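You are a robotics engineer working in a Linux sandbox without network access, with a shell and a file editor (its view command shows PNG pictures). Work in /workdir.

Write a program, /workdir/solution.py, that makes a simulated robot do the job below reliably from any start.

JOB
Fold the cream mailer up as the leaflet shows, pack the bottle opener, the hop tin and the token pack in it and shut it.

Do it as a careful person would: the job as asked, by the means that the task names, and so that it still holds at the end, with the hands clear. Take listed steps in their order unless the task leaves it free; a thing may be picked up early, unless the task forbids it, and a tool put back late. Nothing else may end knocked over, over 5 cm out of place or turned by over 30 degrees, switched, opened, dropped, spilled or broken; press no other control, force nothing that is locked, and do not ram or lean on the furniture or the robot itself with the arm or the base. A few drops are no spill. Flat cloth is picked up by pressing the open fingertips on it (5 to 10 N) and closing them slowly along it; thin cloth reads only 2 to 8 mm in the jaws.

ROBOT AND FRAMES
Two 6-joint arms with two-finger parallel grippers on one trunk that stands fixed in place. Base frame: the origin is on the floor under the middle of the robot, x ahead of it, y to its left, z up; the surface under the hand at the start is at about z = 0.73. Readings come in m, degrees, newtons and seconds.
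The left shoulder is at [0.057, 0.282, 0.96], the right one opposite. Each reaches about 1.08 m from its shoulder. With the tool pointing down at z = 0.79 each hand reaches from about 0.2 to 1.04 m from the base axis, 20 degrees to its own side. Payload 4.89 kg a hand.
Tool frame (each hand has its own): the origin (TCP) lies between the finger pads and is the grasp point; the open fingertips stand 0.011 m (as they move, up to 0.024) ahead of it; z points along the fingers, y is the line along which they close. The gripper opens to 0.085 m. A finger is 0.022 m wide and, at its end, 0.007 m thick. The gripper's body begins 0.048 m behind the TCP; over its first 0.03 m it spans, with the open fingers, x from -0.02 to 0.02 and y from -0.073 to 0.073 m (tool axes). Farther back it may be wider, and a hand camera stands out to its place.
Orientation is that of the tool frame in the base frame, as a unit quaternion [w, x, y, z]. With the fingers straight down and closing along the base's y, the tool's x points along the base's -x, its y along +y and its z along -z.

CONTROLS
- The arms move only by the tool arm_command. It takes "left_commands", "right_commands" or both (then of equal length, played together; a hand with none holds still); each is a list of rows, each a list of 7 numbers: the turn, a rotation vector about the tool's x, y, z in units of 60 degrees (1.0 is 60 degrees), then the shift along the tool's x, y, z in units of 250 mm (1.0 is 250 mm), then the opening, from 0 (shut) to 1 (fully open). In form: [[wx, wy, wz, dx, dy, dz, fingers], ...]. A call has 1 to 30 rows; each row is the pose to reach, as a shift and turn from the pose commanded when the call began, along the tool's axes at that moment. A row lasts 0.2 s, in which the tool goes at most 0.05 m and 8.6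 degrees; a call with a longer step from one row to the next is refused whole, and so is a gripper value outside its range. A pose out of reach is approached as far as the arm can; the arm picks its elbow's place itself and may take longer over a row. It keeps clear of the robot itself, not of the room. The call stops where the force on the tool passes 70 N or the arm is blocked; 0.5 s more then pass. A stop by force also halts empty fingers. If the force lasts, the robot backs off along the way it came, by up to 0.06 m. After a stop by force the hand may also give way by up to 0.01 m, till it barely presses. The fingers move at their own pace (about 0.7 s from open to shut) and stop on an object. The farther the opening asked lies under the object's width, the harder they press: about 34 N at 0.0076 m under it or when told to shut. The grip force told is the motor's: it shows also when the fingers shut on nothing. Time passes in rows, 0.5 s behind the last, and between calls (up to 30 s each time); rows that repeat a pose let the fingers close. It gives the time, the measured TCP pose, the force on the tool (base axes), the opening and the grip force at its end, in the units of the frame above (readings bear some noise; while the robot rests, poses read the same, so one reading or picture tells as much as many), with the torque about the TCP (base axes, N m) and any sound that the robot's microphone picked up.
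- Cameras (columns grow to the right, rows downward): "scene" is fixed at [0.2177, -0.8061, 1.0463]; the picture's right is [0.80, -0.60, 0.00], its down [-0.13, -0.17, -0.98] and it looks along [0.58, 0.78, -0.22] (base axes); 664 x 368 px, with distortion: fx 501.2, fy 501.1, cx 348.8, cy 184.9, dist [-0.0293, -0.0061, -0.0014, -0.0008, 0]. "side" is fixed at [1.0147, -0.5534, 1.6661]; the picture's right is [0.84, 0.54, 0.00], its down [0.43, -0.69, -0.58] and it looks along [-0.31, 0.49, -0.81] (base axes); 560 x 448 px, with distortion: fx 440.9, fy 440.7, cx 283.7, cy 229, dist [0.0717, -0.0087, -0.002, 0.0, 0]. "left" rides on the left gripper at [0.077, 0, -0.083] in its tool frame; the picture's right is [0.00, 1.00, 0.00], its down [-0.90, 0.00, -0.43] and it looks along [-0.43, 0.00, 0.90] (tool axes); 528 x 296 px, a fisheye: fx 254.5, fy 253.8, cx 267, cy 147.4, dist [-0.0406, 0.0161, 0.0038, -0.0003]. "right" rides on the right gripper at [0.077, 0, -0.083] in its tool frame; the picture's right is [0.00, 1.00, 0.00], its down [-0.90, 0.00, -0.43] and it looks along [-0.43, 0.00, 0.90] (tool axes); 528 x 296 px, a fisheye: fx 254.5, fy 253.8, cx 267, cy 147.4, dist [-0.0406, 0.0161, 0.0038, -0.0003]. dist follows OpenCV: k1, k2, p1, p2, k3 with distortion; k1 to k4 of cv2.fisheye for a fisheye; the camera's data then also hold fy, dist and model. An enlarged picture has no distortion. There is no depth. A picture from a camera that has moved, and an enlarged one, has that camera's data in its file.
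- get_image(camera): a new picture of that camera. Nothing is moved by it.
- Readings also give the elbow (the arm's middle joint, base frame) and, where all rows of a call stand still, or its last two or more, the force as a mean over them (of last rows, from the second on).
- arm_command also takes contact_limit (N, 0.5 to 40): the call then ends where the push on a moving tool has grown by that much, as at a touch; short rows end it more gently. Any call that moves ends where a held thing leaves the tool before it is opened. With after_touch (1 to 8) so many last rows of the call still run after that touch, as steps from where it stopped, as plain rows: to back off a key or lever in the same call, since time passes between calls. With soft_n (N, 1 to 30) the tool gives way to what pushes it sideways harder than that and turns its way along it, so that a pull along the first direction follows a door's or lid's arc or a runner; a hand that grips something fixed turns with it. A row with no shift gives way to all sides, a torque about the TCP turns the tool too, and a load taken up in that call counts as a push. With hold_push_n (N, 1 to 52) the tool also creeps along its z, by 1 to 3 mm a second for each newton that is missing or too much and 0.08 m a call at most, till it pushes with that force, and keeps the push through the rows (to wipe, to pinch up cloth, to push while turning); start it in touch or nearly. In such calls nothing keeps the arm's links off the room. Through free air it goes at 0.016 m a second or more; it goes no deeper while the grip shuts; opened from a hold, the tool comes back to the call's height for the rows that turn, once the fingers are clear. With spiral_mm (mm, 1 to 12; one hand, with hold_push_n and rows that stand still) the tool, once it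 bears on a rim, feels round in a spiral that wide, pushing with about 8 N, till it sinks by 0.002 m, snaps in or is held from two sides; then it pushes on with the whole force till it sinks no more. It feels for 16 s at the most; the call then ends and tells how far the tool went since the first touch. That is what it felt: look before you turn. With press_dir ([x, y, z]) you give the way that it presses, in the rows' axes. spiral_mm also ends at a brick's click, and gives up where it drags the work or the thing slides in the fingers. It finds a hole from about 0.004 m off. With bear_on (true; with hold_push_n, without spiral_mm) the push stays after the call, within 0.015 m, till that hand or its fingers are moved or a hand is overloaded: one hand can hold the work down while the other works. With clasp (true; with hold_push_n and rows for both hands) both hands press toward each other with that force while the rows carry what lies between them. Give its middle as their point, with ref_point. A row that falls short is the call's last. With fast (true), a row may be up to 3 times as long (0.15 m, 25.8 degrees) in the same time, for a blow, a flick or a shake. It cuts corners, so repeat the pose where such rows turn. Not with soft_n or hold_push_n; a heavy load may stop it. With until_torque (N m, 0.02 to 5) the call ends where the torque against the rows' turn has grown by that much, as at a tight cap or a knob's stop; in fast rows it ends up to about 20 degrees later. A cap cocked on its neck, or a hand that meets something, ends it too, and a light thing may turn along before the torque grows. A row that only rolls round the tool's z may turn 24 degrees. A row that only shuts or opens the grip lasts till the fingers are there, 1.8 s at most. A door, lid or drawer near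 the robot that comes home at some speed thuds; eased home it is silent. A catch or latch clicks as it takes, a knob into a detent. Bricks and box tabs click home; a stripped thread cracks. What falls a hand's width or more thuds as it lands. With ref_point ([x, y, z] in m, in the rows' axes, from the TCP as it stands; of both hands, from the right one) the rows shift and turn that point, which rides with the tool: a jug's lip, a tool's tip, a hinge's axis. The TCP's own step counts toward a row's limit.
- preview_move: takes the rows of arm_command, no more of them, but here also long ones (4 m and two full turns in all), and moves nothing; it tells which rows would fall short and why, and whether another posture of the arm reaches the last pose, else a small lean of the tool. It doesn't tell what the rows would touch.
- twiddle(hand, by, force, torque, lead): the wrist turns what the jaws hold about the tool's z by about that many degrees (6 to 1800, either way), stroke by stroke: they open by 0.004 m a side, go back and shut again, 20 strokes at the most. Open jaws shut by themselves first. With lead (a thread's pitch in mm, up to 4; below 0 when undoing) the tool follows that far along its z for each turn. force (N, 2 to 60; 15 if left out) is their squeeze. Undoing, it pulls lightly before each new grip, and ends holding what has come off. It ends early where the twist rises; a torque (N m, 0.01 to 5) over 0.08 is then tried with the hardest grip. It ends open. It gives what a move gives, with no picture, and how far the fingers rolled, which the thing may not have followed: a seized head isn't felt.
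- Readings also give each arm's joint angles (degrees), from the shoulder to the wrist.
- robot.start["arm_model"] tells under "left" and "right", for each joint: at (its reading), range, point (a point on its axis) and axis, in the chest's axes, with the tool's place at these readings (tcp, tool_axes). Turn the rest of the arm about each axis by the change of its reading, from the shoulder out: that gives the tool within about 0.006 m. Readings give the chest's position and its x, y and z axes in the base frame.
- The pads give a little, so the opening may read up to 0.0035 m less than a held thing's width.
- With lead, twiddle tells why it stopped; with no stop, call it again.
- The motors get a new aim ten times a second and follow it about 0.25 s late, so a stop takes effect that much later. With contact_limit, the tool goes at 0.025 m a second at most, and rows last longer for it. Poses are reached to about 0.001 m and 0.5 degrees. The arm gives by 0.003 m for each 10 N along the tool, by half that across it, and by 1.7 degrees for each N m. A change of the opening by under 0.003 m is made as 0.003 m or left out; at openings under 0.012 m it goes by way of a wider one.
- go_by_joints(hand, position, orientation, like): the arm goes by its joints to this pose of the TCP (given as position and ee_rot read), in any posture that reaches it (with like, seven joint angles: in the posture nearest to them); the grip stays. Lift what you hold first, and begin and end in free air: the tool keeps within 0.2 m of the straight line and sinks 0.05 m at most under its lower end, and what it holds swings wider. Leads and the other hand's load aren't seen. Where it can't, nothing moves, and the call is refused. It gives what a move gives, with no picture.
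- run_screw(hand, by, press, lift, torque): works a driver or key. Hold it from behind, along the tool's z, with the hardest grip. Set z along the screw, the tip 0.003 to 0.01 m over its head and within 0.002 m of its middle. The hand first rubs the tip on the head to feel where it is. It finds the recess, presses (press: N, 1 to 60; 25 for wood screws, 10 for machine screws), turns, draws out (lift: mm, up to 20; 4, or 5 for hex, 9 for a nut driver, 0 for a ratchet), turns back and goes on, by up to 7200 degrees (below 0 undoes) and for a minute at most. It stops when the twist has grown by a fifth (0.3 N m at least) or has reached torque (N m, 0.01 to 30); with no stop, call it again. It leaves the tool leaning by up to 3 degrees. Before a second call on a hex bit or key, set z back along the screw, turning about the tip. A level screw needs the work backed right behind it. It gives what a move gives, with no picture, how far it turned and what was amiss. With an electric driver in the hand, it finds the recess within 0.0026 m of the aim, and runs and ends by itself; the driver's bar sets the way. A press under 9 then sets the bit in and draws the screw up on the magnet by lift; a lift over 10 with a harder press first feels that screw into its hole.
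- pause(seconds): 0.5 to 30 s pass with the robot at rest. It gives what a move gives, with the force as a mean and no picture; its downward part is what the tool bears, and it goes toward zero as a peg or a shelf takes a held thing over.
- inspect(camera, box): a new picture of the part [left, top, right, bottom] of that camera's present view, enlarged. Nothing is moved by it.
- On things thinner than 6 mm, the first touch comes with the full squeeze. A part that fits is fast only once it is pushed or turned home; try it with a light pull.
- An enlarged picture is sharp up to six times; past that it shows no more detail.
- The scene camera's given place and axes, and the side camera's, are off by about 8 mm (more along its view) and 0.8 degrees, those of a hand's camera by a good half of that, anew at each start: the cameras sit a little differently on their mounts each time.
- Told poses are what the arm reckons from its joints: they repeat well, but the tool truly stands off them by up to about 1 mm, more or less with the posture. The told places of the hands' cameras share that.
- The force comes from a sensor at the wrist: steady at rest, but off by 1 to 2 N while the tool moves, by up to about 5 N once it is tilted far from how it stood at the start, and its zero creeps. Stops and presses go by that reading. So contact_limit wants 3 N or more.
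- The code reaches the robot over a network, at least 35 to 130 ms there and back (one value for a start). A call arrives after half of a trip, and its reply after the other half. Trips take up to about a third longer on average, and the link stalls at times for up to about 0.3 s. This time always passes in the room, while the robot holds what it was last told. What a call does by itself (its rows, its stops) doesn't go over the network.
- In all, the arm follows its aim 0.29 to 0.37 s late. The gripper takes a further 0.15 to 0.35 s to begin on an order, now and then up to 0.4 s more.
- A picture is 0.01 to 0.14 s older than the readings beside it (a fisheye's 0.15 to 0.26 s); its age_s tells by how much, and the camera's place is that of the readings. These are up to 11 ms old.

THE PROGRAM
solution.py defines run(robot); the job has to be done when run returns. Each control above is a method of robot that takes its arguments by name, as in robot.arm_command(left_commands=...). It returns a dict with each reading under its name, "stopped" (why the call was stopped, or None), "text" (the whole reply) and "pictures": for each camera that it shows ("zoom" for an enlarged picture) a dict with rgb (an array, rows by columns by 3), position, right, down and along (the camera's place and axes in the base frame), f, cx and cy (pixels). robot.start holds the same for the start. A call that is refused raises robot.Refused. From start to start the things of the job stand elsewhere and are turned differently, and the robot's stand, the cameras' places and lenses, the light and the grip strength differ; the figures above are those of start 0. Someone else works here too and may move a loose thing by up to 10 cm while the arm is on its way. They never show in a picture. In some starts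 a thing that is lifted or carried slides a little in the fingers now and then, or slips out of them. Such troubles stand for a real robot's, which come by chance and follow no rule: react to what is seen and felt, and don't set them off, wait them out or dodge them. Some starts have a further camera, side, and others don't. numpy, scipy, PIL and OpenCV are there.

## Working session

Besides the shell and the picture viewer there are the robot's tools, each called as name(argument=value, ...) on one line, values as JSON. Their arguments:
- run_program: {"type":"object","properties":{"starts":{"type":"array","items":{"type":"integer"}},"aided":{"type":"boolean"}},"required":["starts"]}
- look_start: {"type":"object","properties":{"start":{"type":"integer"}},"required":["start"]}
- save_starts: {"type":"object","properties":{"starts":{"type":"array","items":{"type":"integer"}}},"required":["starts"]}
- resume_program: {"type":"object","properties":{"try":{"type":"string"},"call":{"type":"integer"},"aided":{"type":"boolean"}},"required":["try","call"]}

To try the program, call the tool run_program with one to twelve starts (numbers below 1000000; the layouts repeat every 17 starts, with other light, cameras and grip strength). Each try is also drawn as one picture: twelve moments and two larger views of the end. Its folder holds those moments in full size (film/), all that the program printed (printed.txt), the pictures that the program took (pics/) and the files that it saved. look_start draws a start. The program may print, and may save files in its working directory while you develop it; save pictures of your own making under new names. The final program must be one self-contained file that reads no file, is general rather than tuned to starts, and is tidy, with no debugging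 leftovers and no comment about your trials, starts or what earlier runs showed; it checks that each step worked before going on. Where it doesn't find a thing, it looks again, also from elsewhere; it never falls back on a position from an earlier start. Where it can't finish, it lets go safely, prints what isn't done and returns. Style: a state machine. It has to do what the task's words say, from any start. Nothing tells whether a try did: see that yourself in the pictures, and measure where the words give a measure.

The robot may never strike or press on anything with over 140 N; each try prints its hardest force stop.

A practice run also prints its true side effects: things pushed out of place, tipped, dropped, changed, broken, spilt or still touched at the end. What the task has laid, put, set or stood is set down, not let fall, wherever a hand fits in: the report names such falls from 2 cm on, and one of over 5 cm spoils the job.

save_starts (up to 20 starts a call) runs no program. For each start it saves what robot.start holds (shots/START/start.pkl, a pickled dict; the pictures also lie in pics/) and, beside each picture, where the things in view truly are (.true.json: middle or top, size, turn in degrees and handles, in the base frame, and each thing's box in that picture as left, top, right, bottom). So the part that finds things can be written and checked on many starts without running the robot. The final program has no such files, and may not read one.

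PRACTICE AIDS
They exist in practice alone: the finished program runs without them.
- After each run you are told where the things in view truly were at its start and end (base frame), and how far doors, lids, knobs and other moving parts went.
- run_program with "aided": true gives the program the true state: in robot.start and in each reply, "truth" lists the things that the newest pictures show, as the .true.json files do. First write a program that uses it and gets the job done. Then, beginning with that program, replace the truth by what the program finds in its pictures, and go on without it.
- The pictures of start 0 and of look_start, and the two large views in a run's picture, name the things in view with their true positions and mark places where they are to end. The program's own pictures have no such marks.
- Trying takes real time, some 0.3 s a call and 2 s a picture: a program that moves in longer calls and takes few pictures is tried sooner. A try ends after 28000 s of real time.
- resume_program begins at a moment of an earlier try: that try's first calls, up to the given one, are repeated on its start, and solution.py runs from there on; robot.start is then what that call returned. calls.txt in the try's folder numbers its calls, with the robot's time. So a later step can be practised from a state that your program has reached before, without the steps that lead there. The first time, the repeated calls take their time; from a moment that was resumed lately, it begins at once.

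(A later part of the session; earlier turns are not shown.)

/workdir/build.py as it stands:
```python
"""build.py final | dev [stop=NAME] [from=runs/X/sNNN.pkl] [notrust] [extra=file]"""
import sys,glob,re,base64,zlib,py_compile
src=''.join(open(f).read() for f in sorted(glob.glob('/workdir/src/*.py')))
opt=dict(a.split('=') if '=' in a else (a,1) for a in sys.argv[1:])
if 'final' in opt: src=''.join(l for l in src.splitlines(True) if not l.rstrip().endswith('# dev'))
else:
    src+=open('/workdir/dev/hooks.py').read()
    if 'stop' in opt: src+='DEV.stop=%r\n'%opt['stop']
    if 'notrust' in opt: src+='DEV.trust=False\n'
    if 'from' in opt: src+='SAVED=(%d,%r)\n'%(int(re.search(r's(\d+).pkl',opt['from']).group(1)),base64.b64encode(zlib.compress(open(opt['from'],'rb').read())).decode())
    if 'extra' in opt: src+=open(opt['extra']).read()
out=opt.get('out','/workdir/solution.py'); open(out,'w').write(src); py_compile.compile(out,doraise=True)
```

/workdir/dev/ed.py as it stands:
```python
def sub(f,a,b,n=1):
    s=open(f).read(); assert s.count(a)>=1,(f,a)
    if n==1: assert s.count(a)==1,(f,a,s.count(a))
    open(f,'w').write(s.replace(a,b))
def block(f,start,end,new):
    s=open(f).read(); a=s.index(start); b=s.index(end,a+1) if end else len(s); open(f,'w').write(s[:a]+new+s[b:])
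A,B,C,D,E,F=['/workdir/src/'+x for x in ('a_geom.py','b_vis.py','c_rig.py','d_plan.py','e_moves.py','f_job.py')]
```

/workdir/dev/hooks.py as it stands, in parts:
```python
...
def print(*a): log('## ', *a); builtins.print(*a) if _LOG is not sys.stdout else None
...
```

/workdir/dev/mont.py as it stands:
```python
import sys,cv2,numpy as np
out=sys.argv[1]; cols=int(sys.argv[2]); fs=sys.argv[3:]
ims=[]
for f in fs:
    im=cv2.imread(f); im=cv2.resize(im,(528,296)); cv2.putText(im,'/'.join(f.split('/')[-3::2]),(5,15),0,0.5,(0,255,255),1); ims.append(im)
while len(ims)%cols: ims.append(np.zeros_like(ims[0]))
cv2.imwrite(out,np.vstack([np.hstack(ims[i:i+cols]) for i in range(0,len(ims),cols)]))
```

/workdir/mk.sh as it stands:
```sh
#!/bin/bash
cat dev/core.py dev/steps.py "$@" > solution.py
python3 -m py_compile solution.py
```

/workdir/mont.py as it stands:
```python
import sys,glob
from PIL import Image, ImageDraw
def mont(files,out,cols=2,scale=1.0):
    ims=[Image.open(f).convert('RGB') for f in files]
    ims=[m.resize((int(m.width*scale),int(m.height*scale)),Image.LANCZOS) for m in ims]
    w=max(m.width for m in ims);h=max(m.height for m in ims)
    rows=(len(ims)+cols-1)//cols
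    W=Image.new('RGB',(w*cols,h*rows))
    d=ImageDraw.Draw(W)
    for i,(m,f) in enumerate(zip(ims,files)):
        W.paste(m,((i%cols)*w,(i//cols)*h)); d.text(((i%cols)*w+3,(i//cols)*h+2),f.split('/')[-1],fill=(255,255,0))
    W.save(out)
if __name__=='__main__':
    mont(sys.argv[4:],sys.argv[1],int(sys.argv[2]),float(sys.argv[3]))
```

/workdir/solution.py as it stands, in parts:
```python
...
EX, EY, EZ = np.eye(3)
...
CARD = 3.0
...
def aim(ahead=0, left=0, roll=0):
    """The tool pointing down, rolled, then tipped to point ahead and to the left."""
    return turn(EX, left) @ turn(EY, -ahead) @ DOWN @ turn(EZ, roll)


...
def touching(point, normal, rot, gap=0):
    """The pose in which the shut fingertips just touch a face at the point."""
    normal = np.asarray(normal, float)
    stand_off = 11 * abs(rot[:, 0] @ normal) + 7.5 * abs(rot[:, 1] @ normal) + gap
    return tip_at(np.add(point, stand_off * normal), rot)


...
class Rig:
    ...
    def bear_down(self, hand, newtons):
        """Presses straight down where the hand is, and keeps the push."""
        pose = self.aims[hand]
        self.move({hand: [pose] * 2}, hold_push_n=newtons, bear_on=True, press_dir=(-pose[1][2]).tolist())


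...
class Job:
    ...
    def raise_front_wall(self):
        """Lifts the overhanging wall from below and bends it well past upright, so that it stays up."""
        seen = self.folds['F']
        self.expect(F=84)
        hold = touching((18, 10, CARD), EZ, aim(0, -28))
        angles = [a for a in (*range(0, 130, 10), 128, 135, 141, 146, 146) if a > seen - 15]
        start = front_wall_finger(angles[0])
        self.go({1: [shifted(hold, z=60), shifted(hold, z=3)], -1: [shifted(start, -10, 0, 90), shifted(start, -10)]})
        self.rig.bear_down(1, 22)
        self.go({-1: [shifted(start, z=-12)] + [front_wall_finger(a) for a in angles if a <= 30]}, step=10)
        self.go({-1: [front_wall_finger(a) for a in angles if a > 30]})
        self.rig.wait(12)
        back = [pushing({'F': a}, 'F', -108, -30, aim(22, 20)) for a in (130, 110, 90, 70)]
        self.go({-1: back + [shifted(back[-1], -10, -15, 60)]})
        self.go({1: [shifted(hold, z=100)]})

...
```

View /tmp/m.png

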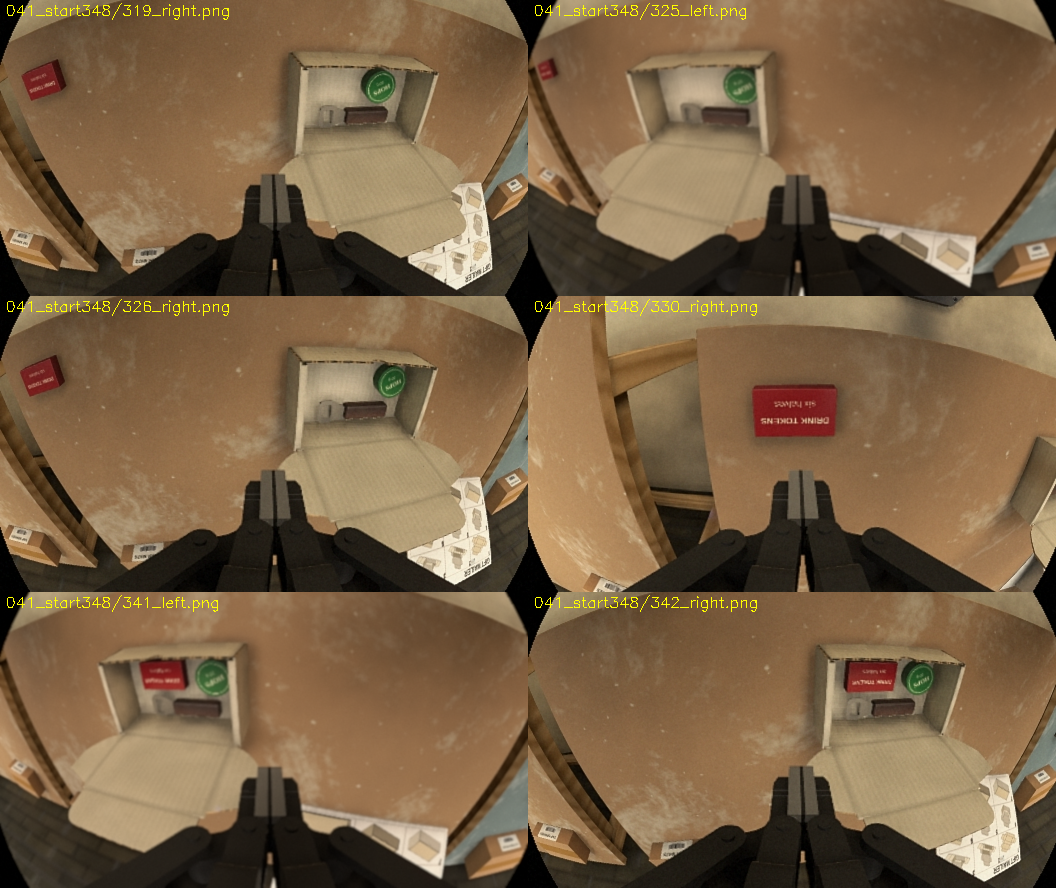

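```bash
cd /workdir && ls runs/041_start340/film runs/041_start340/pics | head -70 | tr '\n' ' '; cat dev/hooks.py; cat dev/brief.py
```

```text
runs/041_start340/film: 00_0s.png 01_29s.png 02_57s.png 03_88s.png 04_116s.png 05_160s.png 06_201s.png 07_255s.png 08_316s.png 09_395s.png 10_493s.png 11_592s.png  runs/041_start340/pics: 000_left.json 000_left.png 000_right.json 000_right.png 000_scene.json 000_scene.png 000_side.json 000_side.png 002_left.json 002_left.png 003_right.json 003_right.png 005_left.json 005_left.png 006_right.json 006_right.png 009_left.json 009_left.png 010_right.json 010_right.png 013_left.json 013_left.png 014_right.json 014_right.png 016_left.json 016_left.png 017_right.json 017_right.png 027_left.json 027_left.png 028_right.json 028_right.png 031_left.json 031_left.png 032_right.json 032_right.png 042_left.json 042_left.png 043_right.json 043_right.png 045_left.json 045_left.png 046_right.json 046_right.png 058_left.json 058_left.png 059_right.json 059_right.png 068_left.json 068_left.png 069_right.json 069_right.png 097_left.json 097_left.png 098_right.json 

# ======================= dev hooks
import os, sys, time, pickle, builtins, traceback
np.set_printoptions(precision=1, suppress=True, linewidth=200)
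_LOG = sys.stdout if os.path.exists('mk.sh') else open('log.txt', 'w')
def log(*a): builtins.print(*a, file=_LOG, flush=True)
def print(*a): log('## ', *a); builtins.print(*a) if _LOG is not sys.stdout else None
TN = {'front wall': 'F', 'back wall': 'B', 'lid': 'lid', 'tuck flap': 'flap'}
for _s, _k in (('left', 'L'), ('right', 'R')):
    TN.update({_s + ' front ear': 'eF' + _k, _s + ' back ear': 'eB' + _k, _s + ' outer wall': 'o' + _k, _s + ' wall top': 't' + _k, _s + ' inner wall': 'i' + _k, _s + ' lid wing': 'w' + _k})
class DEV: T = {}; n = 0; old = {}; looks = 0; trust = True; stop = None; job = None
def take(r):
    for t in r.get('truth', []): DEV.T[t['name'].replace('cream mailer ', '')] = dict(t, n=DEV.n)
def angles(): return {v: DEV.T[k]['now'] for k, v in TN.items() if k in DEV.T}
def true_state():
    if 'cream mailer' not in DEV.T: return None
    t = DEV.T['cream mailer']; c = np.array(t['centre']) * 1000
    return dict(angles(), x=c[0] + .5, y=c[1] + .5, yaw=wrap(t['yaw'] + 90))
_call = Rig.call
def call(self, control, **a):
    DEV.n += 1; r = _call(self, control, **a); take(r)
    if control == 'get_image': return r
    f = sys._getframe(1)
    while f.f_code.co_name in ('move', 'go', 'wait', 'bear_down', 'views_from', '<listcomp>', '<dictcomp>'): f = f.f_back
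    A = angles(); ch = ' '.join('%s=%.0f' % (k, v) for k, v in A.items() if abs(v - DEV.old.get(k, 0)) >= 1.5)
    DEV.old = {k: (v if abs(v - DEV.old.get(k, 0)) >= 1.5 else DEV.old.get(k, 0)) for k, v in A.items()}
    t = DEV.T.get('cream mailer'); box = '%d,%d,%d,%d t%d' % (*np.array(t['centre']) * 1000 - (0, 0, 730), wrap(t['yaw'] + 90), t['tilt']) if t else ''
    extra = ' '.join(str(r[k])[:130] for k in r if k != 'text' and r[k] and ('reach' in k or k in ('heard', 'stopped'))) if True else ''
    log('%d t%.0f %s:%d | %s | %s | L%d,%d,%d R%d,%d,%d o%.1f/%.1f %s' % (DEV.n, r['clock'], f.f_code.co_name, f.f_lineno, ch, box, *self.force(1), *self.force(-1), self.gap(1), self.gap(-1), extra))
    return r
Rig.call = call
def dump(tag, views, **more):
    DEV.looks += 1
    pickle.dump(dict(more, n=DEV.n, T=dict(DEV.T), truth=true_state(), views=[(v.lens, v.mount.copy(), v.camera.table) for v in views]), open('v%03d_%s.pkl' % (DEV.n, tag), 'wb'))
_track = track
def track(mailer, views, touched, *rest):
    dump('track', views, prior=dict(mailer.state), touched=list(touched)); tr = true_state(); t0 = time.process_time()
    try: sh = _track(mailer, views, touched, *rest)
    except Setback:
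        log('TRACK FAILED')
        if not (tr and DEV.trust): raise
        return Shape(MAILER, {**mailer.state, **tr})
    txt = 'TRACK %.2f (%.1fs) ' % (sh.support(views), time.process_time() - t0)
    if not tr: log(txt, ' '.join('%s=%.1f' % kv for kv in sh.state.items() if abs(kv[1]) > .5)); return sh
    e = {k: wrap(sh.state[k] - v) if k not in 'xy' else sh.state[k] - v for k, v in tr.items()}
    log(txt, 'err %.1f %.1f %.1f' % (e['x'], e['y'], e['yaw']), ' '.join('%s=%.0f%+.0f' % (k, tr[k], v) for k, v in e.items() if k in MAILER and (abs(v) > 5 or k in touched)))
    if DEV.trust:
        bad = [k for k, v in e.items() if abs(v) > (4 if k in MAILER else 3 if k != 'yaw' else 2)]
        if bad: log('   OVERRIDE', bad); sh.state.update({k: tr[k] for k in bad})
    return sh
_find_item = find_item
def find_item(name, views, grid, allowed=True, floor=0.0, heading=None):
    it = _find_item(name, views, grid, allowed, floor, heading); t = DEV.T.get(name)
    if grid.cell < 4: dump('item_' + name.split()[-1], views, name=name, grid=(grid.low, grid.cell, grid.x.shape), allowed=allowed, floor=floor)
    if it is None:
        if grid.cell < 4 or len(views) > 2: log('   item', name, 'None')
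    elif t:
        e = np.array([it.state['x'] - t['centre'][0] * 1000 - .5, it.state['y'] - t['centre'][1] * 1000 - .5, wrap(it.state['yaw'] - t['yaw'], SYMMETRY[name]) * (name != 'hop tin')])
        if grid.cell < 4 or len(views) > 2 or np.abs(e).max() > 5: log('   item', name, 'err', e, '%.2f' % it.score[0], it.score[1], DEV.job.frame.local(np.array(t['centre']) * 1000) if floor else '', 'yaw %d tilt %d' % (wrap(t['yaw'] - DEV.job.frame.yaw), t['tilt']) if floor else '')
    else: log('   item', name, '%.0f %.0f %.0f' % (it.state['x'], it.state['y'], it.state['yaw']), '%.2f' % it.score[0], it.score[1], DEV.job.frame.local(it.frame.origin) if floor else '')
    return it
_Table = Table
def Table(views, blank):
    dump('survey', views, prior=dict(blank.state)); t = _Table(views, blank)
    log('TABLE', t.edge, t.right, t.left, 'mounts', views[0].mount, views[1].mount, 'support %.2f' % blank.support(views)); return t
class Stop(Exception): pass
_next = Job.next_state
def next_state(self):
    keep = {k: v for k, v in vars(self).items() if k not in ('rig', 'tries', 'table', 'mailer', 'items', 'packed', 'route', 'frame')}; keep['goal'] = self.route and (self.route[-1].x, self.route[-1].y, 0)
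    if self.mailer: pickle.dump(dict(keep=keep, table=vars(self.table) | {'grid': None}, mailer=self.mailer.state, items={k: v.state for k, v in self.items.items()}, packed={k: v.state for k, v in self.packed.items()}, cams={h: vars(c) for h, c in self.rig.cameras.items()}, aims=self.rig.aims), open('s%03d.pkl' % DEV.n, 'wb'))
    step = _next(self); name = step[0].__name__ if step[0] else None
    log('=== %d %s %s' % (DEV.n, name, step[1:]))
    if name is not None and name == DEV.stop: raise Stop
    return step
Job.next_state = next_state
def restore(job, d):
    vars(job).update(d['keep']); job.table = _Table.__new__(_Table); vars(job.table).update(d['table']); job.table.grid = Grid()
    job.route = d['keep'].get('goal') and [Frame(*d['keep']['goal'])]
    job.mailer = Shape(MAILER, d['mailer']); job.frame = job.mailer.frame
    job.items = {k: Shape(ITEMS[k], v) for k, v in d['items'].items()}; job.packed = {k: Shape(ITEMS[k], v) for k, v in d['packed'].items()}
    for h, c in d['cams'].items(): vars(job.rig.cameras[h]).update(c)
    job.rig.aims = d['aims']; job.rig.adrift = set()
SAVED = None
def run(robot):
    take(robot.start); job = DEV.job = Job(robot)
    if SAVED:
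        import base64, zlib; DEV.n = SAVED[0]; restore(job, pickle.loads(zlib.decompress(base64.b64decode(SAVED[1]))))
    try: job.run()
    except Stop: pass
    except Exception: log(traceback.format_exc()); raise
    log('END', ' '.join('%s=%.0f' % kv for kv in angles().items()))
"""brief.py runNNN [-v]: one block per try: states, setbacks, worst tracking errors, big forces"""
import sys,glob,re
for f in sorted(glob.glob('/workdir/runs/%s*/log.txt'%sys.argv[1])):
    out=[];big={};errs=[];fn=''
    for l in open(f):
        l=l.rstrip()
        if l.startswith('==='):
            m=l.split(None,3); out.append(m[1]+':'+''.join(w[:4] for w in m[2].split('_'))+re.sub(r"[(),']|bottle |token |hop ",'',m[3]))
        elif l.startswith('##'): out.append('['+l[4:110]+']')
        elif l.startswith('END'): out.append('\n   '+l)
        elif l.startswith('TRACK'):
            m=re.match(r'TRACK ([\d.]+) \S+ +err (\S+) (\S+) (\S+)(.*)',l)
            if not m:
                m=re.match(r'TRACK ([\d.]+)',l)
                if not m or float(m.group(1))<.48: out.append('{'+l[:14]+'}')
                continue
            bad=[k for k in m.group(5).split() if k[0] not in "ti" and abs(int(re.search(r"[+-]\d+$",k).group(0)))>4]
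            if float(m.group(1))<.48 or max(abs(float(m.group(2))),abs(float(m.group(3))))>3 or abs(float(m.group(4)))>1.5 or bad: out.append('{%s %s,%s,%s %s}'%(*m.groups()[:4],' '.join(bad)))
        elif l.startswith('   item') and 'err' in l:
            e=[float(x) for x in re.search(r'err \[(.*?)\]',l).group(1).split()]
            if 'tilt' in l: errs.append(l)
            if len(l.split('  '))and max(map(abs,e))>(4 if 'tilt' in l else 12): out.append('<%s %s>'%(l.split()[2],e))
        else:
            m=re.match(r'(\d+) t\d+ (\S+) .*L(\S+) R(\S+) o',l)
            if m:
                F=max(sum(float(x)**2 for x in m.group(k).split(','))**.5 for k in (3,4))
                if F>38: big[m.group(2)]=max(big.get(m.group(2),0),int(F))
                if re.search("thud|crack",l) or "left the" in l and not re.search("side|lid",m.group(2)): out.append('!%s %s!'%(m.group(1),l[m.end():][8:70]))
    print(f.split('/')[3],' '.join(out),'\n   forces',big,' '.join(re.sub(r'.*?(\w+) err.*(\[.*\] yaw \S+ tilt \S+)',r'\1\2',e) for e in errs[-3:]))
```

View /workdir/runs/041_start340/film.png

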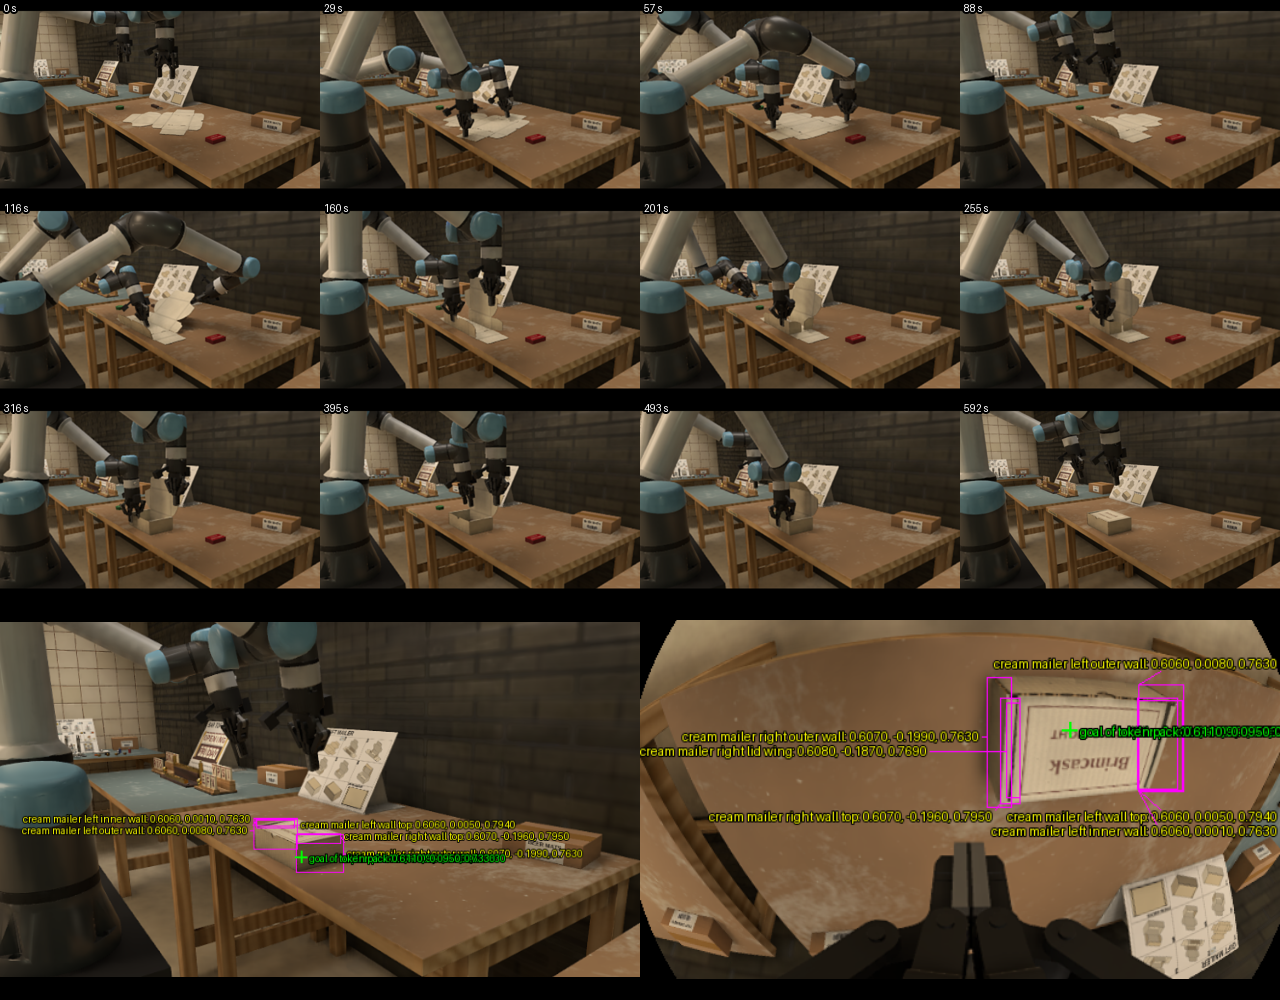

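```bash
cd /workdir && for f in runs/03[5-9]*/log.txt runs/040*/log.txt; do grep -H "raise_front_wall:" $f | sed -n 4,5p | awk -F'|' '{printf "%s|%s|%s|%s ;; ", substr($1,6,14),$2,$3,substr($4,1,30)} END {print ""}'; done | grep -v '^$' | cut -c1-200 | head -60
```

```text
040_start221/l| F=140 eFL=-10 eFR=-10 | 594,-93,1,1 t0 | L0,2,22 R-7,0,0 o0.0/0.0  ;; 040_start221/l|  | 594,-93,1,1 t0 | L0,1,22 R-5,0,0 o0.0/0.0  ;; 
040_start223/l| F=140 eFL=-10 eFR=-10 | 646,-21,1,1 t0 | L0,0,21 R-7,1,5 o0.0/0.0  ;; 040_start223/l| eFL=-11 eFR=-11 | 646,-21,1,1 t0 | L1,0,21 R-6,1,5 o0.0/0.0  ;; 
040_start224/l| F=141 eFL=-13 eFR=-13 | 488,-46,1,1 t0 | L0,0,21 R-8,0,4 o0.0/0.0  ;; 040_start224/l|  | 488,-46,1,1 t0 | L0,0,22 R-7,0,4 o0.0/0.0  ;; 
040_start226/l| F=141 eFL=-12 eFR=-12 | 544,25,1,1 t0 | L1,-2,22 R-8,0,4 o0.0/0.0  ;; 040_start226/l| eFL=-14 eFR=-14 | 544,25,1,1 t0 | L1,-2,22 R-7,-1,4 o0.0/0.0  ;; 
040_start227/l| F=139 eFL=-7 eFR=-7 | 542,1,1,1 t0 | L-1,4,20 R-7,0,2 o0.0/0.0  ;; 040_start227/l|  | 542,1,1,1 t0 | L0,4,20 R-6,0,2 o0.0/0.0  ;; 
040_start228/l| F=140 eFL=-9 eFR=-9 | 591,-4,1,1 t0 | L-1,0,22 R-7,0,4 o0.0/0.0  ;; 040_start228/l|  | 591,-4,1,1 t0 | L0,0,22 R-6,0,5 o0.0/0.0  ;; 
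040_start231/l| F=141 eFL=-11 eFR=-11 | 446,-74,1,0 t0 | L0,0,20 R-9,0,4 o0.0/0.0  ;; 040_start231/l|  | 446,-74,1,0 t0 | L1,0,22 R-8,0,4 o0.0/0.0  ;; 
040_start232/l| F=140 eFL=-10 eFR=-10 | 592,-2,1,1 t0 | L0,0,21 R-7,1,3 o0.0/0.0  ;; 040_start232/l| eFL=-12 eFR=-12 | 592,-2,1,1 t0 | L1,0,21 R-5,1,2 o0.0/0.0  ;; 
040_start236/l| F=141 eFL=-11 eFR=-11 | 546,-8,1,1 t0 | L0,0,21 R-8,0,3 o0.0/0.0  ;; 040_start236/l| eFL=-13 eFR=-13 | 547,-8,1,1 t0 | L0,0,21 R-6,0,2 o0.0/0.0  ;; 
```

```bash
cd /workdir && cp solution.py final_041.py && python3 build.py dev notrust stop=raise_back_wall && echo ok
```

```text
ok
```

run_program(starts=[340], aided=true)

```text
start 340: the program ran to its end; ended at 121 s after 71 calls; force stops 0; side effects: none; picture: runs/042_start340/film.png
truly, at the start (base frame, m): cream mailer middle [0.806, -0.091, 0.731], turned 43.0 degrees; bottle opener middle [0.862, 0.229, 0.739], turned -94.0 degrees; cream mailer inside top [0.803, -0.088, 0.733], turned 43.0 degrees; hop tin middle [0.66, 0.359, 0.739], turned -175.0 degrees; token pack middle [0.735, -0.421, 0.739], turned 179.0 degrees; cream mailer left inner wall middle [0.656, -0.229, 0.731], turned to 0.0 degrees (shut 90.0, open 0.0); cream mailer left wall top middle [0.681, -0.206, 0.731], turned to 0.0 degrees (shut 90.0, open 0.0); cream mailer left outer wall middle [0.707, -0.183, 0.731], turned to 0.0 degrees (shut 90.0, open 0.0); cream mailer left back ear middle [0.65, -0.11, 0.731], turned to 0.0 degrees (shut 90.0, open 0.0); cream mailer left front ear middle [0.774, -0.245, 0.731], turned to -0.0 degrees (shut 90.0, open 0.0); cream mailer left lid wing middle [0.596, -0.033, 0.731], turned to 0.0 degrees (shut 90.0, open 0.0); cream mailer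 tuck flap middle [0.622, 0.109, 0.731], turned to -0.0 degrees (shut 90.0, open 0.0); cream mailer right lid wing middle [0.766, 0.123, 0.731], turned to 0.0 degrees (shut 90.0, open 0.0); cream mailer lid middle [0.681, 0.045, 0.731], turned to -0.0 degrees (shut 90.0, open 0.0); cream mailer back wall middle [0.743, -0.023, 0.731], turned to -0.0 degrees (shut 90.0, open 0.0); cream mailer front wall middle [0.869, -0.16, 0.731], turned to 0.0 degrees (shut 90.0, open 0.0)
truly, at the end (base frame, m): cream mailer middle [0.591, -0.092, 0.731], turned -89.0 degrees; bottle opener middle [0.862, 0.229, 0.739], turned -94.0 degrees; cream mailer inside top [0.595, -0.092, 0.733], turned -89.0 degrees; hop tin middle [0.66, 0.359, 0.739], turned -175.0 degrees; token pack middle [0.735, -0.421, 0.739], turned 179.0 degrees; cream mailer left front ear middle [0.523, 0.034, 0.761], turned to -0.6 degrees (shut 90.0, open 0.0); cream mailer right front ear middle [0.528, -0.22, 0.761], turned to -0.6 degrees (shut 90.0, open 0.0); cream mailer left wall top middle [0.588, 0.078, 0.732], turned to -0.0 degrees (shut 90.0, open 0.0); cream mailer left outer wall middle [0.588, 0.043, 0.732], turned to 0.0 degrees (shut 90.0, open 0.0); cream mailer right wall top middle [0.594, -0.262, 0.732], turned to 0.3 degrees (shut 90.0, open 0.0); cream mailer left inner wall middle [0.587, 0.112, 0.732], turned to 0.1 degrees (shut 90.0, open 0.0); cream mailer right outer wall middle [0.593, -0.227, 0.732], turned to 0.0 degrees (shut 90.0, open 0.0); cream mailer right inner wall middle [0.594, -0.296, 0.732], turned to 0.0 degrees (shut 90.0, open 0.0); cream mailer front wall middle [0.526, -0.093, 0.763], turned to 83.4 degrees (shut 90.0, open 0.0); cream mailer left back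 ear middle [0.68, 0.037, 0.732], turned to 0.3 degrees (shut 90.0, open 0.0); cream mailer right back ear middle [0.685, -0.218, 0.732], turned to 0.1 degrees (shut 90.0, open 0.0)
truly, parts that move: cream mailer left inner wall turns from 90 (shut) to 0 (open) degrees: 0 at the start, 0 to 0.1 on the way, 0.1 at the end; cream mailer left wall top turns from 90 (shut) to 0 (open) degrees: 0 at the start, -0.1 to 0 on the way, -0 at the end; cream mailer left outer wall turns from 90 (shut) to 0 (open) degrees: 0 at the start, 0 to 0.2 on the way, 0 at the end; cream mailer left back ear turns from 90 (shut) to 0 (open) degrees: 0 at the start, 0 to 0.3 on the way, 0.3 at the end; cream mailer left front ear turns from 90 (shut) to 0 (open) degrees: -0 at the start, -11.4 to 0.2 on the way, -0.6 at the end; cream mailer left lid wing turns from 90 (shut) to 0 (open) degrees: 0 at the start, 0 to 0 on the way, 0 at the end; cream mailer tuck flap turns from 90 (shut) to 0 (open) degrees: -0 at the start, -0 to -0 on the way, 0 at the end; cream mailer right lid wing turns from 90 (shut) to 0 (open) degrees: 0 at the start, 0 to 0.1 on the way, 0.1 at the end
```

```bash
cd /workdir && cut -c1-170 runs/042_start340/log.txt | tail -32; python3 dev/mont.py /tmp/m.png 2 runs/041_start340/pics/045_left.png runs/041_start340/pics/046_right.png runs/041_start340/pics/058_left.png runs/041_start340/pics/059_right.png runs/041_start340/pics/068_left.png runs/041_start340/pics/069_right.png; cat dev/load.py
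```

```text
TRACK 0.74 (0.1s)  err -1.4 -2.5 -0.1 
   item bottle opener err [-4.1 -6.2  0. ] 0.72 [0.59]  
   item hop tin err [ 0.1 -5.1  0. ] 0.71 [0.65]  
=== 48 align_blank ()
49 t71 align_blank:1173 |  | 701,-150,2,92 t0 | L0,0,1 R0,0,0 o0.0/0.0 
TRACK 0.71 (0.1s)  err 0.1 -1.8 0.5 
52 t73 align_blank:1178 |  | 701,-150,2,92 t0 | L0,0,1 R0,0,0 o0.0/0.0 
53 t74 align_blank:1179 |  | 701,-150,2,92 t0 | L0,0,1 R0,0,0 o0.0/0.0 
54 t75 align_blank:1180 |  | 701,-150,2,92 t0 | L-1,0,5 R0,0,1 o0.0/0.0 
   table {1: np.float64(1.4157296189667932), -1: np.float64(1.0678094893739853)}
55 t76 align_blank:1185 |  | 701,-150,2,92 t0 | L0,0,0 R0,0,0 o0.0/0.0 
56 t82 align_blank:1186 |  | 644,-103,1,12 t0 | L0,0,0 R0,0,0 o0.0/0.0 
57 t85 align_blank:1186 |  | 589,-92,1,0 t0 | L0,0,0 R0,0,0 o0.0/0.0 
58 t86 align_blank:1188 |  | 589,-92,2,0 t0 | L0,0,0 R0,0,0 o0.0/0.0 
59 t90 look:1054 |  | 589,-92,2,0 t0 | L0,0,0 R1,0,-1 o0.0/0.0 
TRACK 0.75 (0.1s)  err -2.0 -1.9 0.2 
   item bottle opener err [-6.2 -9.5 -0. ] 0.70 [0.61]  
   item hop tin err [-0.5 -5.1  0. ] 0.74 [0.67]  
=== 61 raise_front_wall ()
62 t94 raise_front_wall:1199 |  | 589,-92,2,0 t0 | L1,0,2 R1,0,-1 o0.0/0.0 
63 t95 raise_front_wall:1200 |  | 589,-92,1,0 t0 | L0,0,11 R1,0,-1 o0.0/0.0 
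64 t98 raise_front_wall:1201 | F=25 | 590,-92,1,1 t0 | L0,1,21 R-4,0,-3 o0.0/0.0 
65 t101 raise_front_wall:1202 | F=140 eFL=-10 eFR=-10 | 591,-92,1,1 t0 | L3,2,22 R-7,0,2 o0.0/0.0 
66 t114 raise_front_wall:1203 | eFL=-11 eFR=-11 | 591,-92,1,1 t0 | L3,1,22 R-4,0,2 o0.0/0.0 
67 t116 raise_front_wall:1205 | F=83 eFL=-1 eFR=-1 | 591,-92,1,1 t0 | L3,1,20 R2,0,-1 o0.0/0.0 
68 t118 raise_front_wall:1206 |  | 591,-92,1,1 t0 | L0,0,2 R2,0,-1 o0.0/0.0 
69 t120 look:1054 |  | 591,-92,1,1 t0 | L0,-1,1 R0,0,-1 o0.0/0.0 
TRACK 0.69 (0.4s)  err -1.1 -2.4 -0.1 F=83-0
   item bottle opener err [-2.7 -8.8 -2. ] 0.65 [0.53]  
   item hop tin err [-0.8 -5.5  0. ] 0.71 [0.67]  
=== 71 raise_back_wall ()
END F=83 B=-0 lid=0 flap=0 eFL=-1 eBL=0 oL=0 tL=-0 iL=0 wL=0 eFR=-1 eBR=0 oR=0 tR=0 iR=0 wR=0
"""exec(open('dev/load.py').read()): the sources plus helpers to load dumps"""
import glob,pickle,sys
exec(compile(''.join(open(f).read() for f in sorted(glob.glob('/workdir/src/*.py'))),'sol','exec'))
np.set_printoptions(precision=1,suppress=True,linewidth=200)
def load_state(f):
    d=pickle.load(open(f,'rb')); t=Table.__new__(Table); vars(t).update(d['table']); t.grid=Grid()
    return d,t,Shape(MAILER,d['mailer']),{k:Shape(ITEMS[k],v) for k,v in d['items'].items()}
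def load_views(f):
    d=pickle.load(open(f,'rb')); V=[]
    for lens,mount,table in d['views']:
        c=Camera(); c.mount=mount; c.table=table; V.append(View(lens,c))
    return d,V
```

View /tmp/m.png

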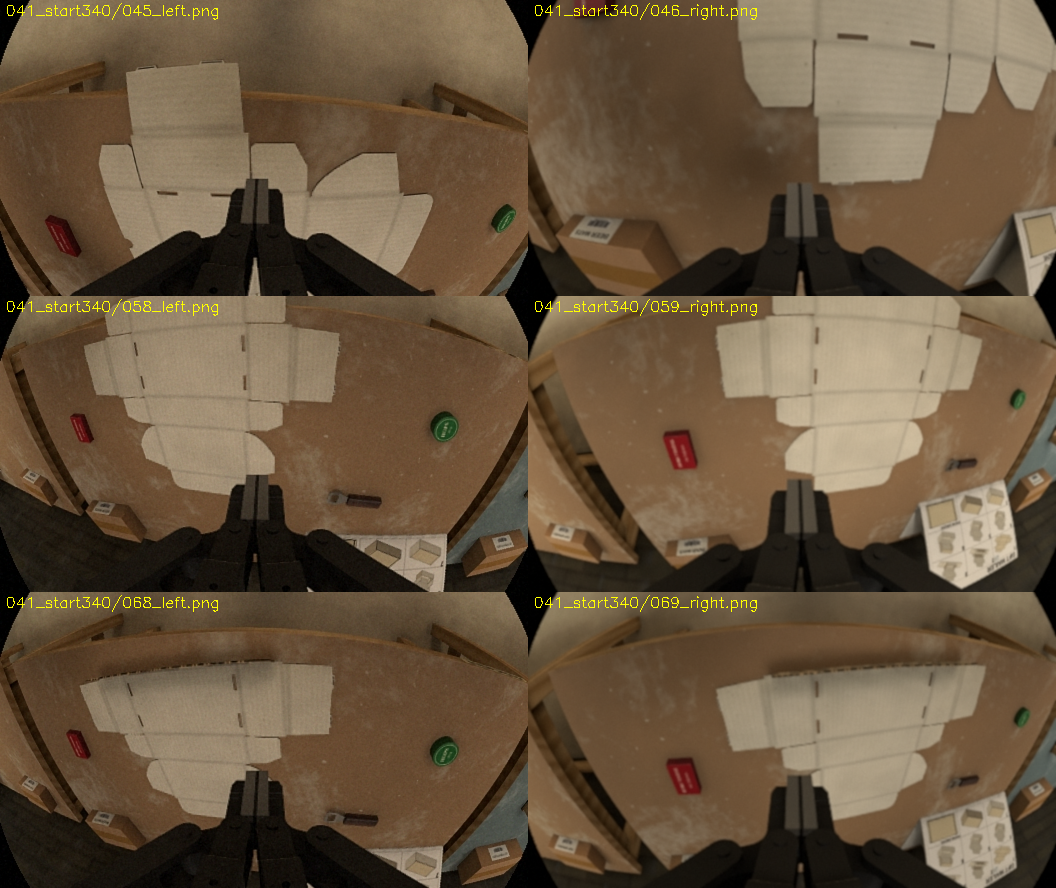

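```bash
cd /workdir && cat > dev/peek.py <<'EOF'
def run(robot):
    r = robot.start
    for k in ('clock','stopped','left_position','left_contact_force','left_moment','right_position','right_contact_force','right_moment','left_elbow','right_elbow'):
        print(k, r.get(k))
    for t in r.get('truth', []):
        if t['name'] in ('cream mailer','cream mailer front wall','cream mailer left front ear'): print(t['name'], t['centre'], t['yaw'], t.get('tilt'), t.get('now'))
    for c in ('left','right','scene','side'):
        try: robot.get_image(camera=c)
        except robot.Refused: pass
EOF
cp dev/peek.py solution.py
```

```text
(no output)
```

resume_program(try="041_start340", call=53, aided=true)

```text
start 340: the program crashed; ended at 84 s after 0 calls; force stops 1, the hardest at 70 N; side effects: gift is still touched; gift front is still touched; picture: runs/043_start340/film.png
truly, at the start (base frame, m): cream mailer middle [0.806, -0.091, 0.731], turned 43.0 degrees; bottle opener middle [0.862, 0.229, 0.739], turned -94.0 degrees; cream mailer inside top [0.803, -0.088, 0.733], turned 43.0 degrees; hop tin middle [0.66, 0.359, 0.739], turned -175.0 degrees; token pack middle [0.735, -0.421, 0.739], turned 179.0 degrees; cream mailer left inner wall middle [0.656, -0.229, 0.731], turned to 0.0 degrees (shut 90.0, open 0.0); cream mailer left wall top middle [0.681, -0.206, 0.731], turned to 0.0 degrees (shut 90.0, open 0.0); cream mailer left outer wall middle [0.707, -0.183, 0.731], turned to 0.0 degrees (shut 90.0, open 0.0); cream mailer left back ear middle [0.65, -0.11, 0.731], turned to 0.0 degrees (shut 90.0, open 0.0); cream mailer left front ear middle [0.774, -0.245, 0.731], turned to -0.0 degrees (shut 90.0, open 0.0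); cream mailer left lid wing middle [0.596, -0.033, 0.731], turned to 0.0 degrees (shut 90.0, open 0.0); cream mailer tuck flap middle [0.622, 0.109, 0.731], turned to -0.0 degrees (shut 90.0, open 0.0); cream mailer right lid wing middle [0.766, 0.123, 0.731], turned to 0.0 degrees (shut 90.0, open 0.0); cream mailer lid middle [0.681, 0.045, 0.731], turned to -0.0 degrees (shut 90.0, open 0.0); cream mailer back wall middle [0.743, -0.023, 0.731], turned to -0.0 degrees (shut 90.0, open 0.0); cream mailer front wall middle [0.869, -0.16, 0.731], turned to 0.0 degrees (shut 90.0, open 0.0)
truly, at the end (base frame, m): cream mailer middle [0.595, -0.092, 0.731], turned -89.0 degrees; bottle opener middle [0.862, 0.229, 0.739], turned -94.0 degrees; cream mailer inside top [0.599, -0.092, 0.733], turned -89.0 degrees; hop tin middle [0.66, 0.359, 0.739], turned -175.0 degrees; token pack middle [0.735, -0.421, 0.739], turned 179.0 degrees; cream mailer front wall middle [0.556, -0.093, 0.753], turned to 135.7 degrees (shut 90.0, open 0.0); cream mailer back wall middle [0.688, -0.09, 0.732], turned to 0.1 degrees (shut 90.0, open 0.0); cream mailer right front ear middle [0.557, -0.221, 0.754], turned to -4.0 degrees (shut 90.0, open 0.0); cream mailer left outer wall middle [0.591, 0.043, 0.732], turned to 0.4 degrees (shut 90.0, open 0.0); cream mailer left front ear middle [0.55, 0.034, 0.754], turned to -4.0 degrees (shut 90.0, open 0.0); cream mailer right outer wall middle [0.598, -0.227, 0.732], turned to 0.1 degrees (shut 90.0, open 0.0); cream mailer left back ear middle [0.683, 0.037, 0.732], turned to 0.4 degrees (shut 90.0, open 0.0); cream mailer right wall top middle [0.599, -0.262, 0.732], turned to 0.2 degrees (shut 90.0, open 0.0); cream mailer left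 wall top middle [0.591, 0.077, 0.732], turned to -0.0 degrees (shut 90.0, open 0.0); cream mailer right back ear middle [0.689, -0.218, 0.732], turned to 0.1 degrees (shut 90.0, open 0.0); cream mailer lid middle [0.779, -0.088, 0.732], turned to -0.1 degrees (shut 90.0, open 0.0)
truly, parts that move: cream mailer left inner wall turns from 90 (shut) to 0 (open) degrees: 0 at the start, 0 to 0.1 on the way, 0.1 at the end; cream mailer left wall top turns from 90 (shut) to 0 (open) degrees: 0 at the start, -0.1 to 0 on the way, -0 at the end; cream mailer left outer wall turns from 90 (shut) to 0 (open) degrees: 0 at the start, 0 to 0.4 on the way, 0.4 at the end; cream mailer left back ear turns from 90 (shut) to 0 (open) degrees: 0 at the start, 0 to 0.4 on the way, 0.4 at the end; cream mailer left front ear turns from 90 (shut) to 0 (open) degrees: -0 at the start, -4.1 to 0.1 on the way, -4 at the end; cream mailer left lid wing turns from 90 (shut) to 0 (open) degrees: 0 at the start, 0 to 0.1 on the way, 0.1 at the end; cream mailer tuck flap turns from 90 (shut) to 0 (open) degrees: -0 at the start, -0 to -0 on the way, 0 at the end; cream mailer right lid wing turns from 90 (shut) to 0 (open) degrees: 0 at the start, 0 to 0 on the way, 0 at the end
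clock 84.4
stopped stopped in row 14 (left hand): the force on the tool passed its limit at 70 N (the readings are from after the stop); the commanded pose is now the measured one
left_position [0.6076, -0.0721, 0.7565]
left_contact_force [0.1, 1.1, 5.8]
left_moment [0.22, 0.18, -0.04]
right_position [0.5511, -0.1304, 0.7862]
right_contact_force [1.2, 0.4, 3.1]
right_moment [-0.04, 0.17, 0.06]
left_elbow [0.3399, 0.2939, 1.254]
right_elbow [0.2741, -0.373, 1.324]
cream mailer [0.595, -0.092, 0.731] -89.0 0 None
Traceback (most recent call last):
  File "solution.py", line 6, in run
    if t['name'] in ('cream mailer','cream mailer front wall','cream mailer left front ear'): print(t['name'], t['centre'], t['yaw'], t.get('tilt'), t.get('now'))
                                                                                                                            ~^^^^^^^
KeyError: 'yaw'
```

```bash
cd /workdir && sed -i "s/t\['yaw'\]/t.get('yaw')/" dev/peek.py && cp dev/peek.py solution.py
```

```text
(no output)
```

resume_program(try="041_start340", call=53, aided=false)

```text
start 340: the program ran to its end; ended at 85 s after 4 calls; force stops 1, the hardest at 70 N; side effects: gift is still touched; gift front is still touched; picture: runs/044_start340/film.png
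truly, at the start (base frame, m): cream mailer middle [0.806, -0.091, 0.731], turned 43.0 degrees; bottle opener middle [0.862, 0.229, 0.739], turned -94.0 degrees; cream mailer inside top [0.803, -0.088, 0.733], turned 43.0 degrees; hop tin middle [0.66, 0.359, 0.739], turned -175.0 degrees; token pack middle [0.735, -0.421, 0.739], turned 179.0 degrees; cream mailer left inner wall middle [0.656, -0.229, 0.731], turned to 0.0 degrees (shut 90.0, open 0.0); cream mailer left wall top middle [0.681, -0.206, 0.731], turned to 0.0 degrees (shut 90.0, open 0.0); cream mailer left outer wall middle [0.707, -0.183, 0.731], turned to 0.0 degrees (shut 90.0, open 0.0); cream mailer left back ear middle [0.65, -0.11, 0.731], turned to 0.0 degrees (shut 90.0, open 0.0); cream mailer left front ear middle [0.774, -0.245, 0.731], turned to -0.0 degrees (shut 90.0, open 0.0); cream mailer left lid wing middle [0.596, -0.033, 0.731], turned to 0.0 degrees (shut 90.0, open 0.0); cream mailer tuck flap middle [0.622, 0.109, 0.731], turned to -0.0 degrees (shut 90.0, open 0.0); cream mailer right lid wing middle [0.766, 0.123, 0.731], turned to 0.0 degrees (shut 90.0, open 0.0); cream mailer lid middle [0.681, 0.045, 0.731], turned to -0.0 degrees (shut 90.0, open 0.0); cream mailer back wall middle [0.743, -0.023, 0.731], turned to -0.0 degrees (shut 90.0, open 0.0); cream mailer front wall middle [0.869, -0.16, 0.731], turned to 0.0 degrees (shut 90.0, open 0.0)
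truly, at the end (base frame, m): cream mailer middle [0.595, -0.092, 0.731], turned -89.0 degrees; bottle opener middle [0.862, 0.229, 0.739], turned -94.0 degrees; cream mailer inside top [0.599, -0.092, 0.733], turned -89.0 degrees; hop tin middle [0.66, 0.359, 0.739], turned -175.0 degrees; token pack middle [0.735, -0.421, 0.739], turned 179.0 degrees; cream mailer front wall middle [0.556, -0.093, 0.753], turned to 135.7 degrees (shut 90.0, open 0.0); cream mailer back wall middle [0.688, -0.09, 0.732], turned to 0.1 degrees (shut 90.0, open 0.0); cream mailer right front ear middle [0.557, -0.221, 0.754], turned to -3.6 degrees (shut 90.0, open 0.0); cream mailer left outer wall middle [0.591, 0.043, 0.732], turned to 0.4 degrees (shut 90.0, open 0.0); cream mailer left front ear middle [0.551, 0.034, 0.754], turned to -3.6 degrees (shut 90.0, open 0.0); cream mailer right outer wall middle [0.598, -0.227, 0.732], turned to 0.1 degrees (shut 90.0, open 0.0); cream mailer left back ear middle [0.683, 0.037, 0.732], turned to 0.4 degrees (shut 90.0, open 0.0); cream mailer right wall top middle [0.599, -0.262, 0.732], turned to 0.2 degrees (shut 90.0, open 0.0); cream mailer left wall top middle [0.591, 0.077, 0.732], turned to -0.0 degrees (shut 90.0, open 0.0); cream mailer right back ear middle [0.689, -0.218, 0.732], turned to 0.1 degrees (shut 90.0, open 0.0); cream mailer lid middle [0.779, -0.088, 0.732], turned to -0.1 degrees (shut 90.0, open 0.0)
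truly, parts that move: cream mailer left inner wall turns from 90 (shut) to 0 (open) degrees: 0 at the start, 0 to 0 on the way, 0 at the end; cream mailer left wall top turns from 90 (shut) to 0 (open) degrees: 0 at the start, 0 to 0 on the way, -0 at the end; cream mailer left outer wall turns from 90 (shut) to 0 (open) degrees: 0 at the start, 0 to 0.4 on the way, 0.4 at the end; cream mailer left back ear turns from 90 (shut) to 0 (open) degrees: 0 at the start, 0 to 0.4 on the way, 0.4 at the end; cream mailer left front ear turns from 90 (shut) to 0 (open) degrees: -0 at the start, -4.1 to -0 on the way, -3.6 at the end; cream mailer left lid wing turns from 90 (shut) to 0 (open) degrees: 0 at the start, 0 to 0 on the way, 0 at the end; cream mailer tuck flap turns from 90 (shut) to 0 (open) degrees: -0 at the start, -0 to -0 on the way, -0 at the end; cream mailer right lid wing turns from 90 (shut) to 0 (open) degrees: 0 at the start, 0 to 0 on the way, 0 at the end
clock 84.4
stopped stopped in row 14 (left hand): the force on the tool passed its limit at 70 N (the readings are from after the stop); the commanded pose is now the measured one
left_position [0.6076, -0.0721, 0.7565]
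left_contact_force [0.1, 1.1, 5.8]
left_moment [0.22, 0.18, -0.04]
right_position [0.5511, -0.1304, 0.7862]
right_contact_force [1.2, 0.4, 3.1]
right_moment [-0.04, 0.17, 0.06]
left_elbow [0.3399, 0.2939, 1.254]
right_elbow [0.2741, -0.373, 1.324]
```

```bash
cd /workdir && cp final_041.py solution.py; ls runs/044*/pics; python3 dev/mont.py /tmp/m.png 2 $(ls runs/044*/pics/*.png | tail -4)
```

```text
067_left.json
067_left.png
068_right.json
068_right.png
069_scene.json
069_scene.png
070_side.json
070_side.png
```

View /tmp/m.png

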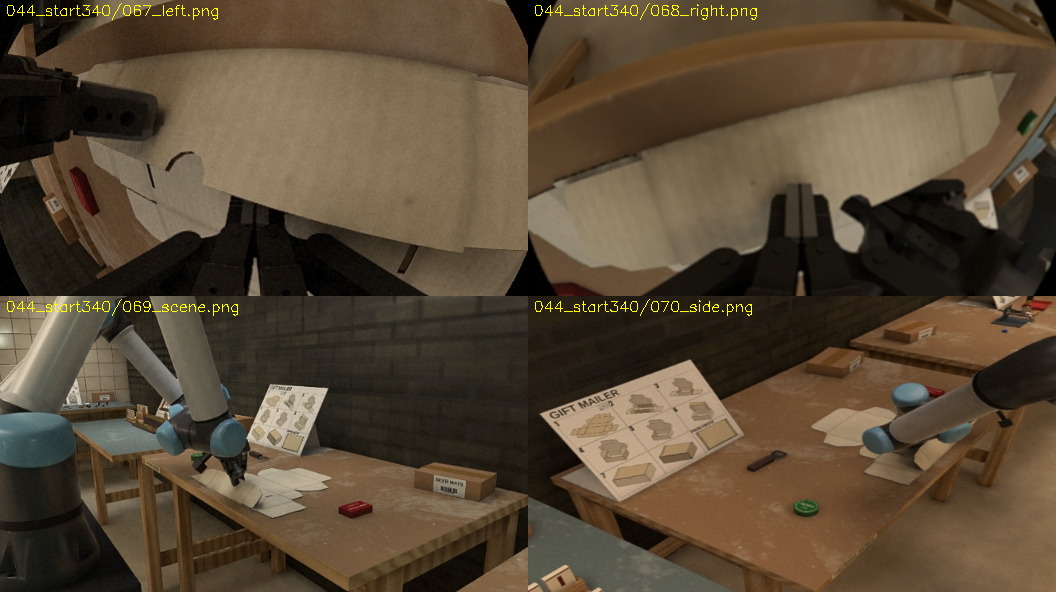

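```bash
cd /workdir && cat > /tmp/e.py <<'EOF'
exec(open('/workdir/dev/ed.py').read())
sub(F,"hold = touching((18, 10, CARD), EZ, aim(0, -28))","hold = touching((24, 10, CARD), EZ, aim(0, -28))")
sub(F,"self.rig.bear_down(1, 22)","self.rig.bear_down(1, 27)")
EOF
python3 /tmp/e.py && python3 build.py final && diff solution.py final_041.py
```

```text
1193c1193
<         hold = touching((24, 10, CARD), EZ, aim(0, -28))
---
>         hold = touching((18, 10, CARD), EZ, aim(0, -28))
1197c1197
<         self.rig.bear_down(1, 27)
---
>         self.rig.bear_down(1, 22)
```

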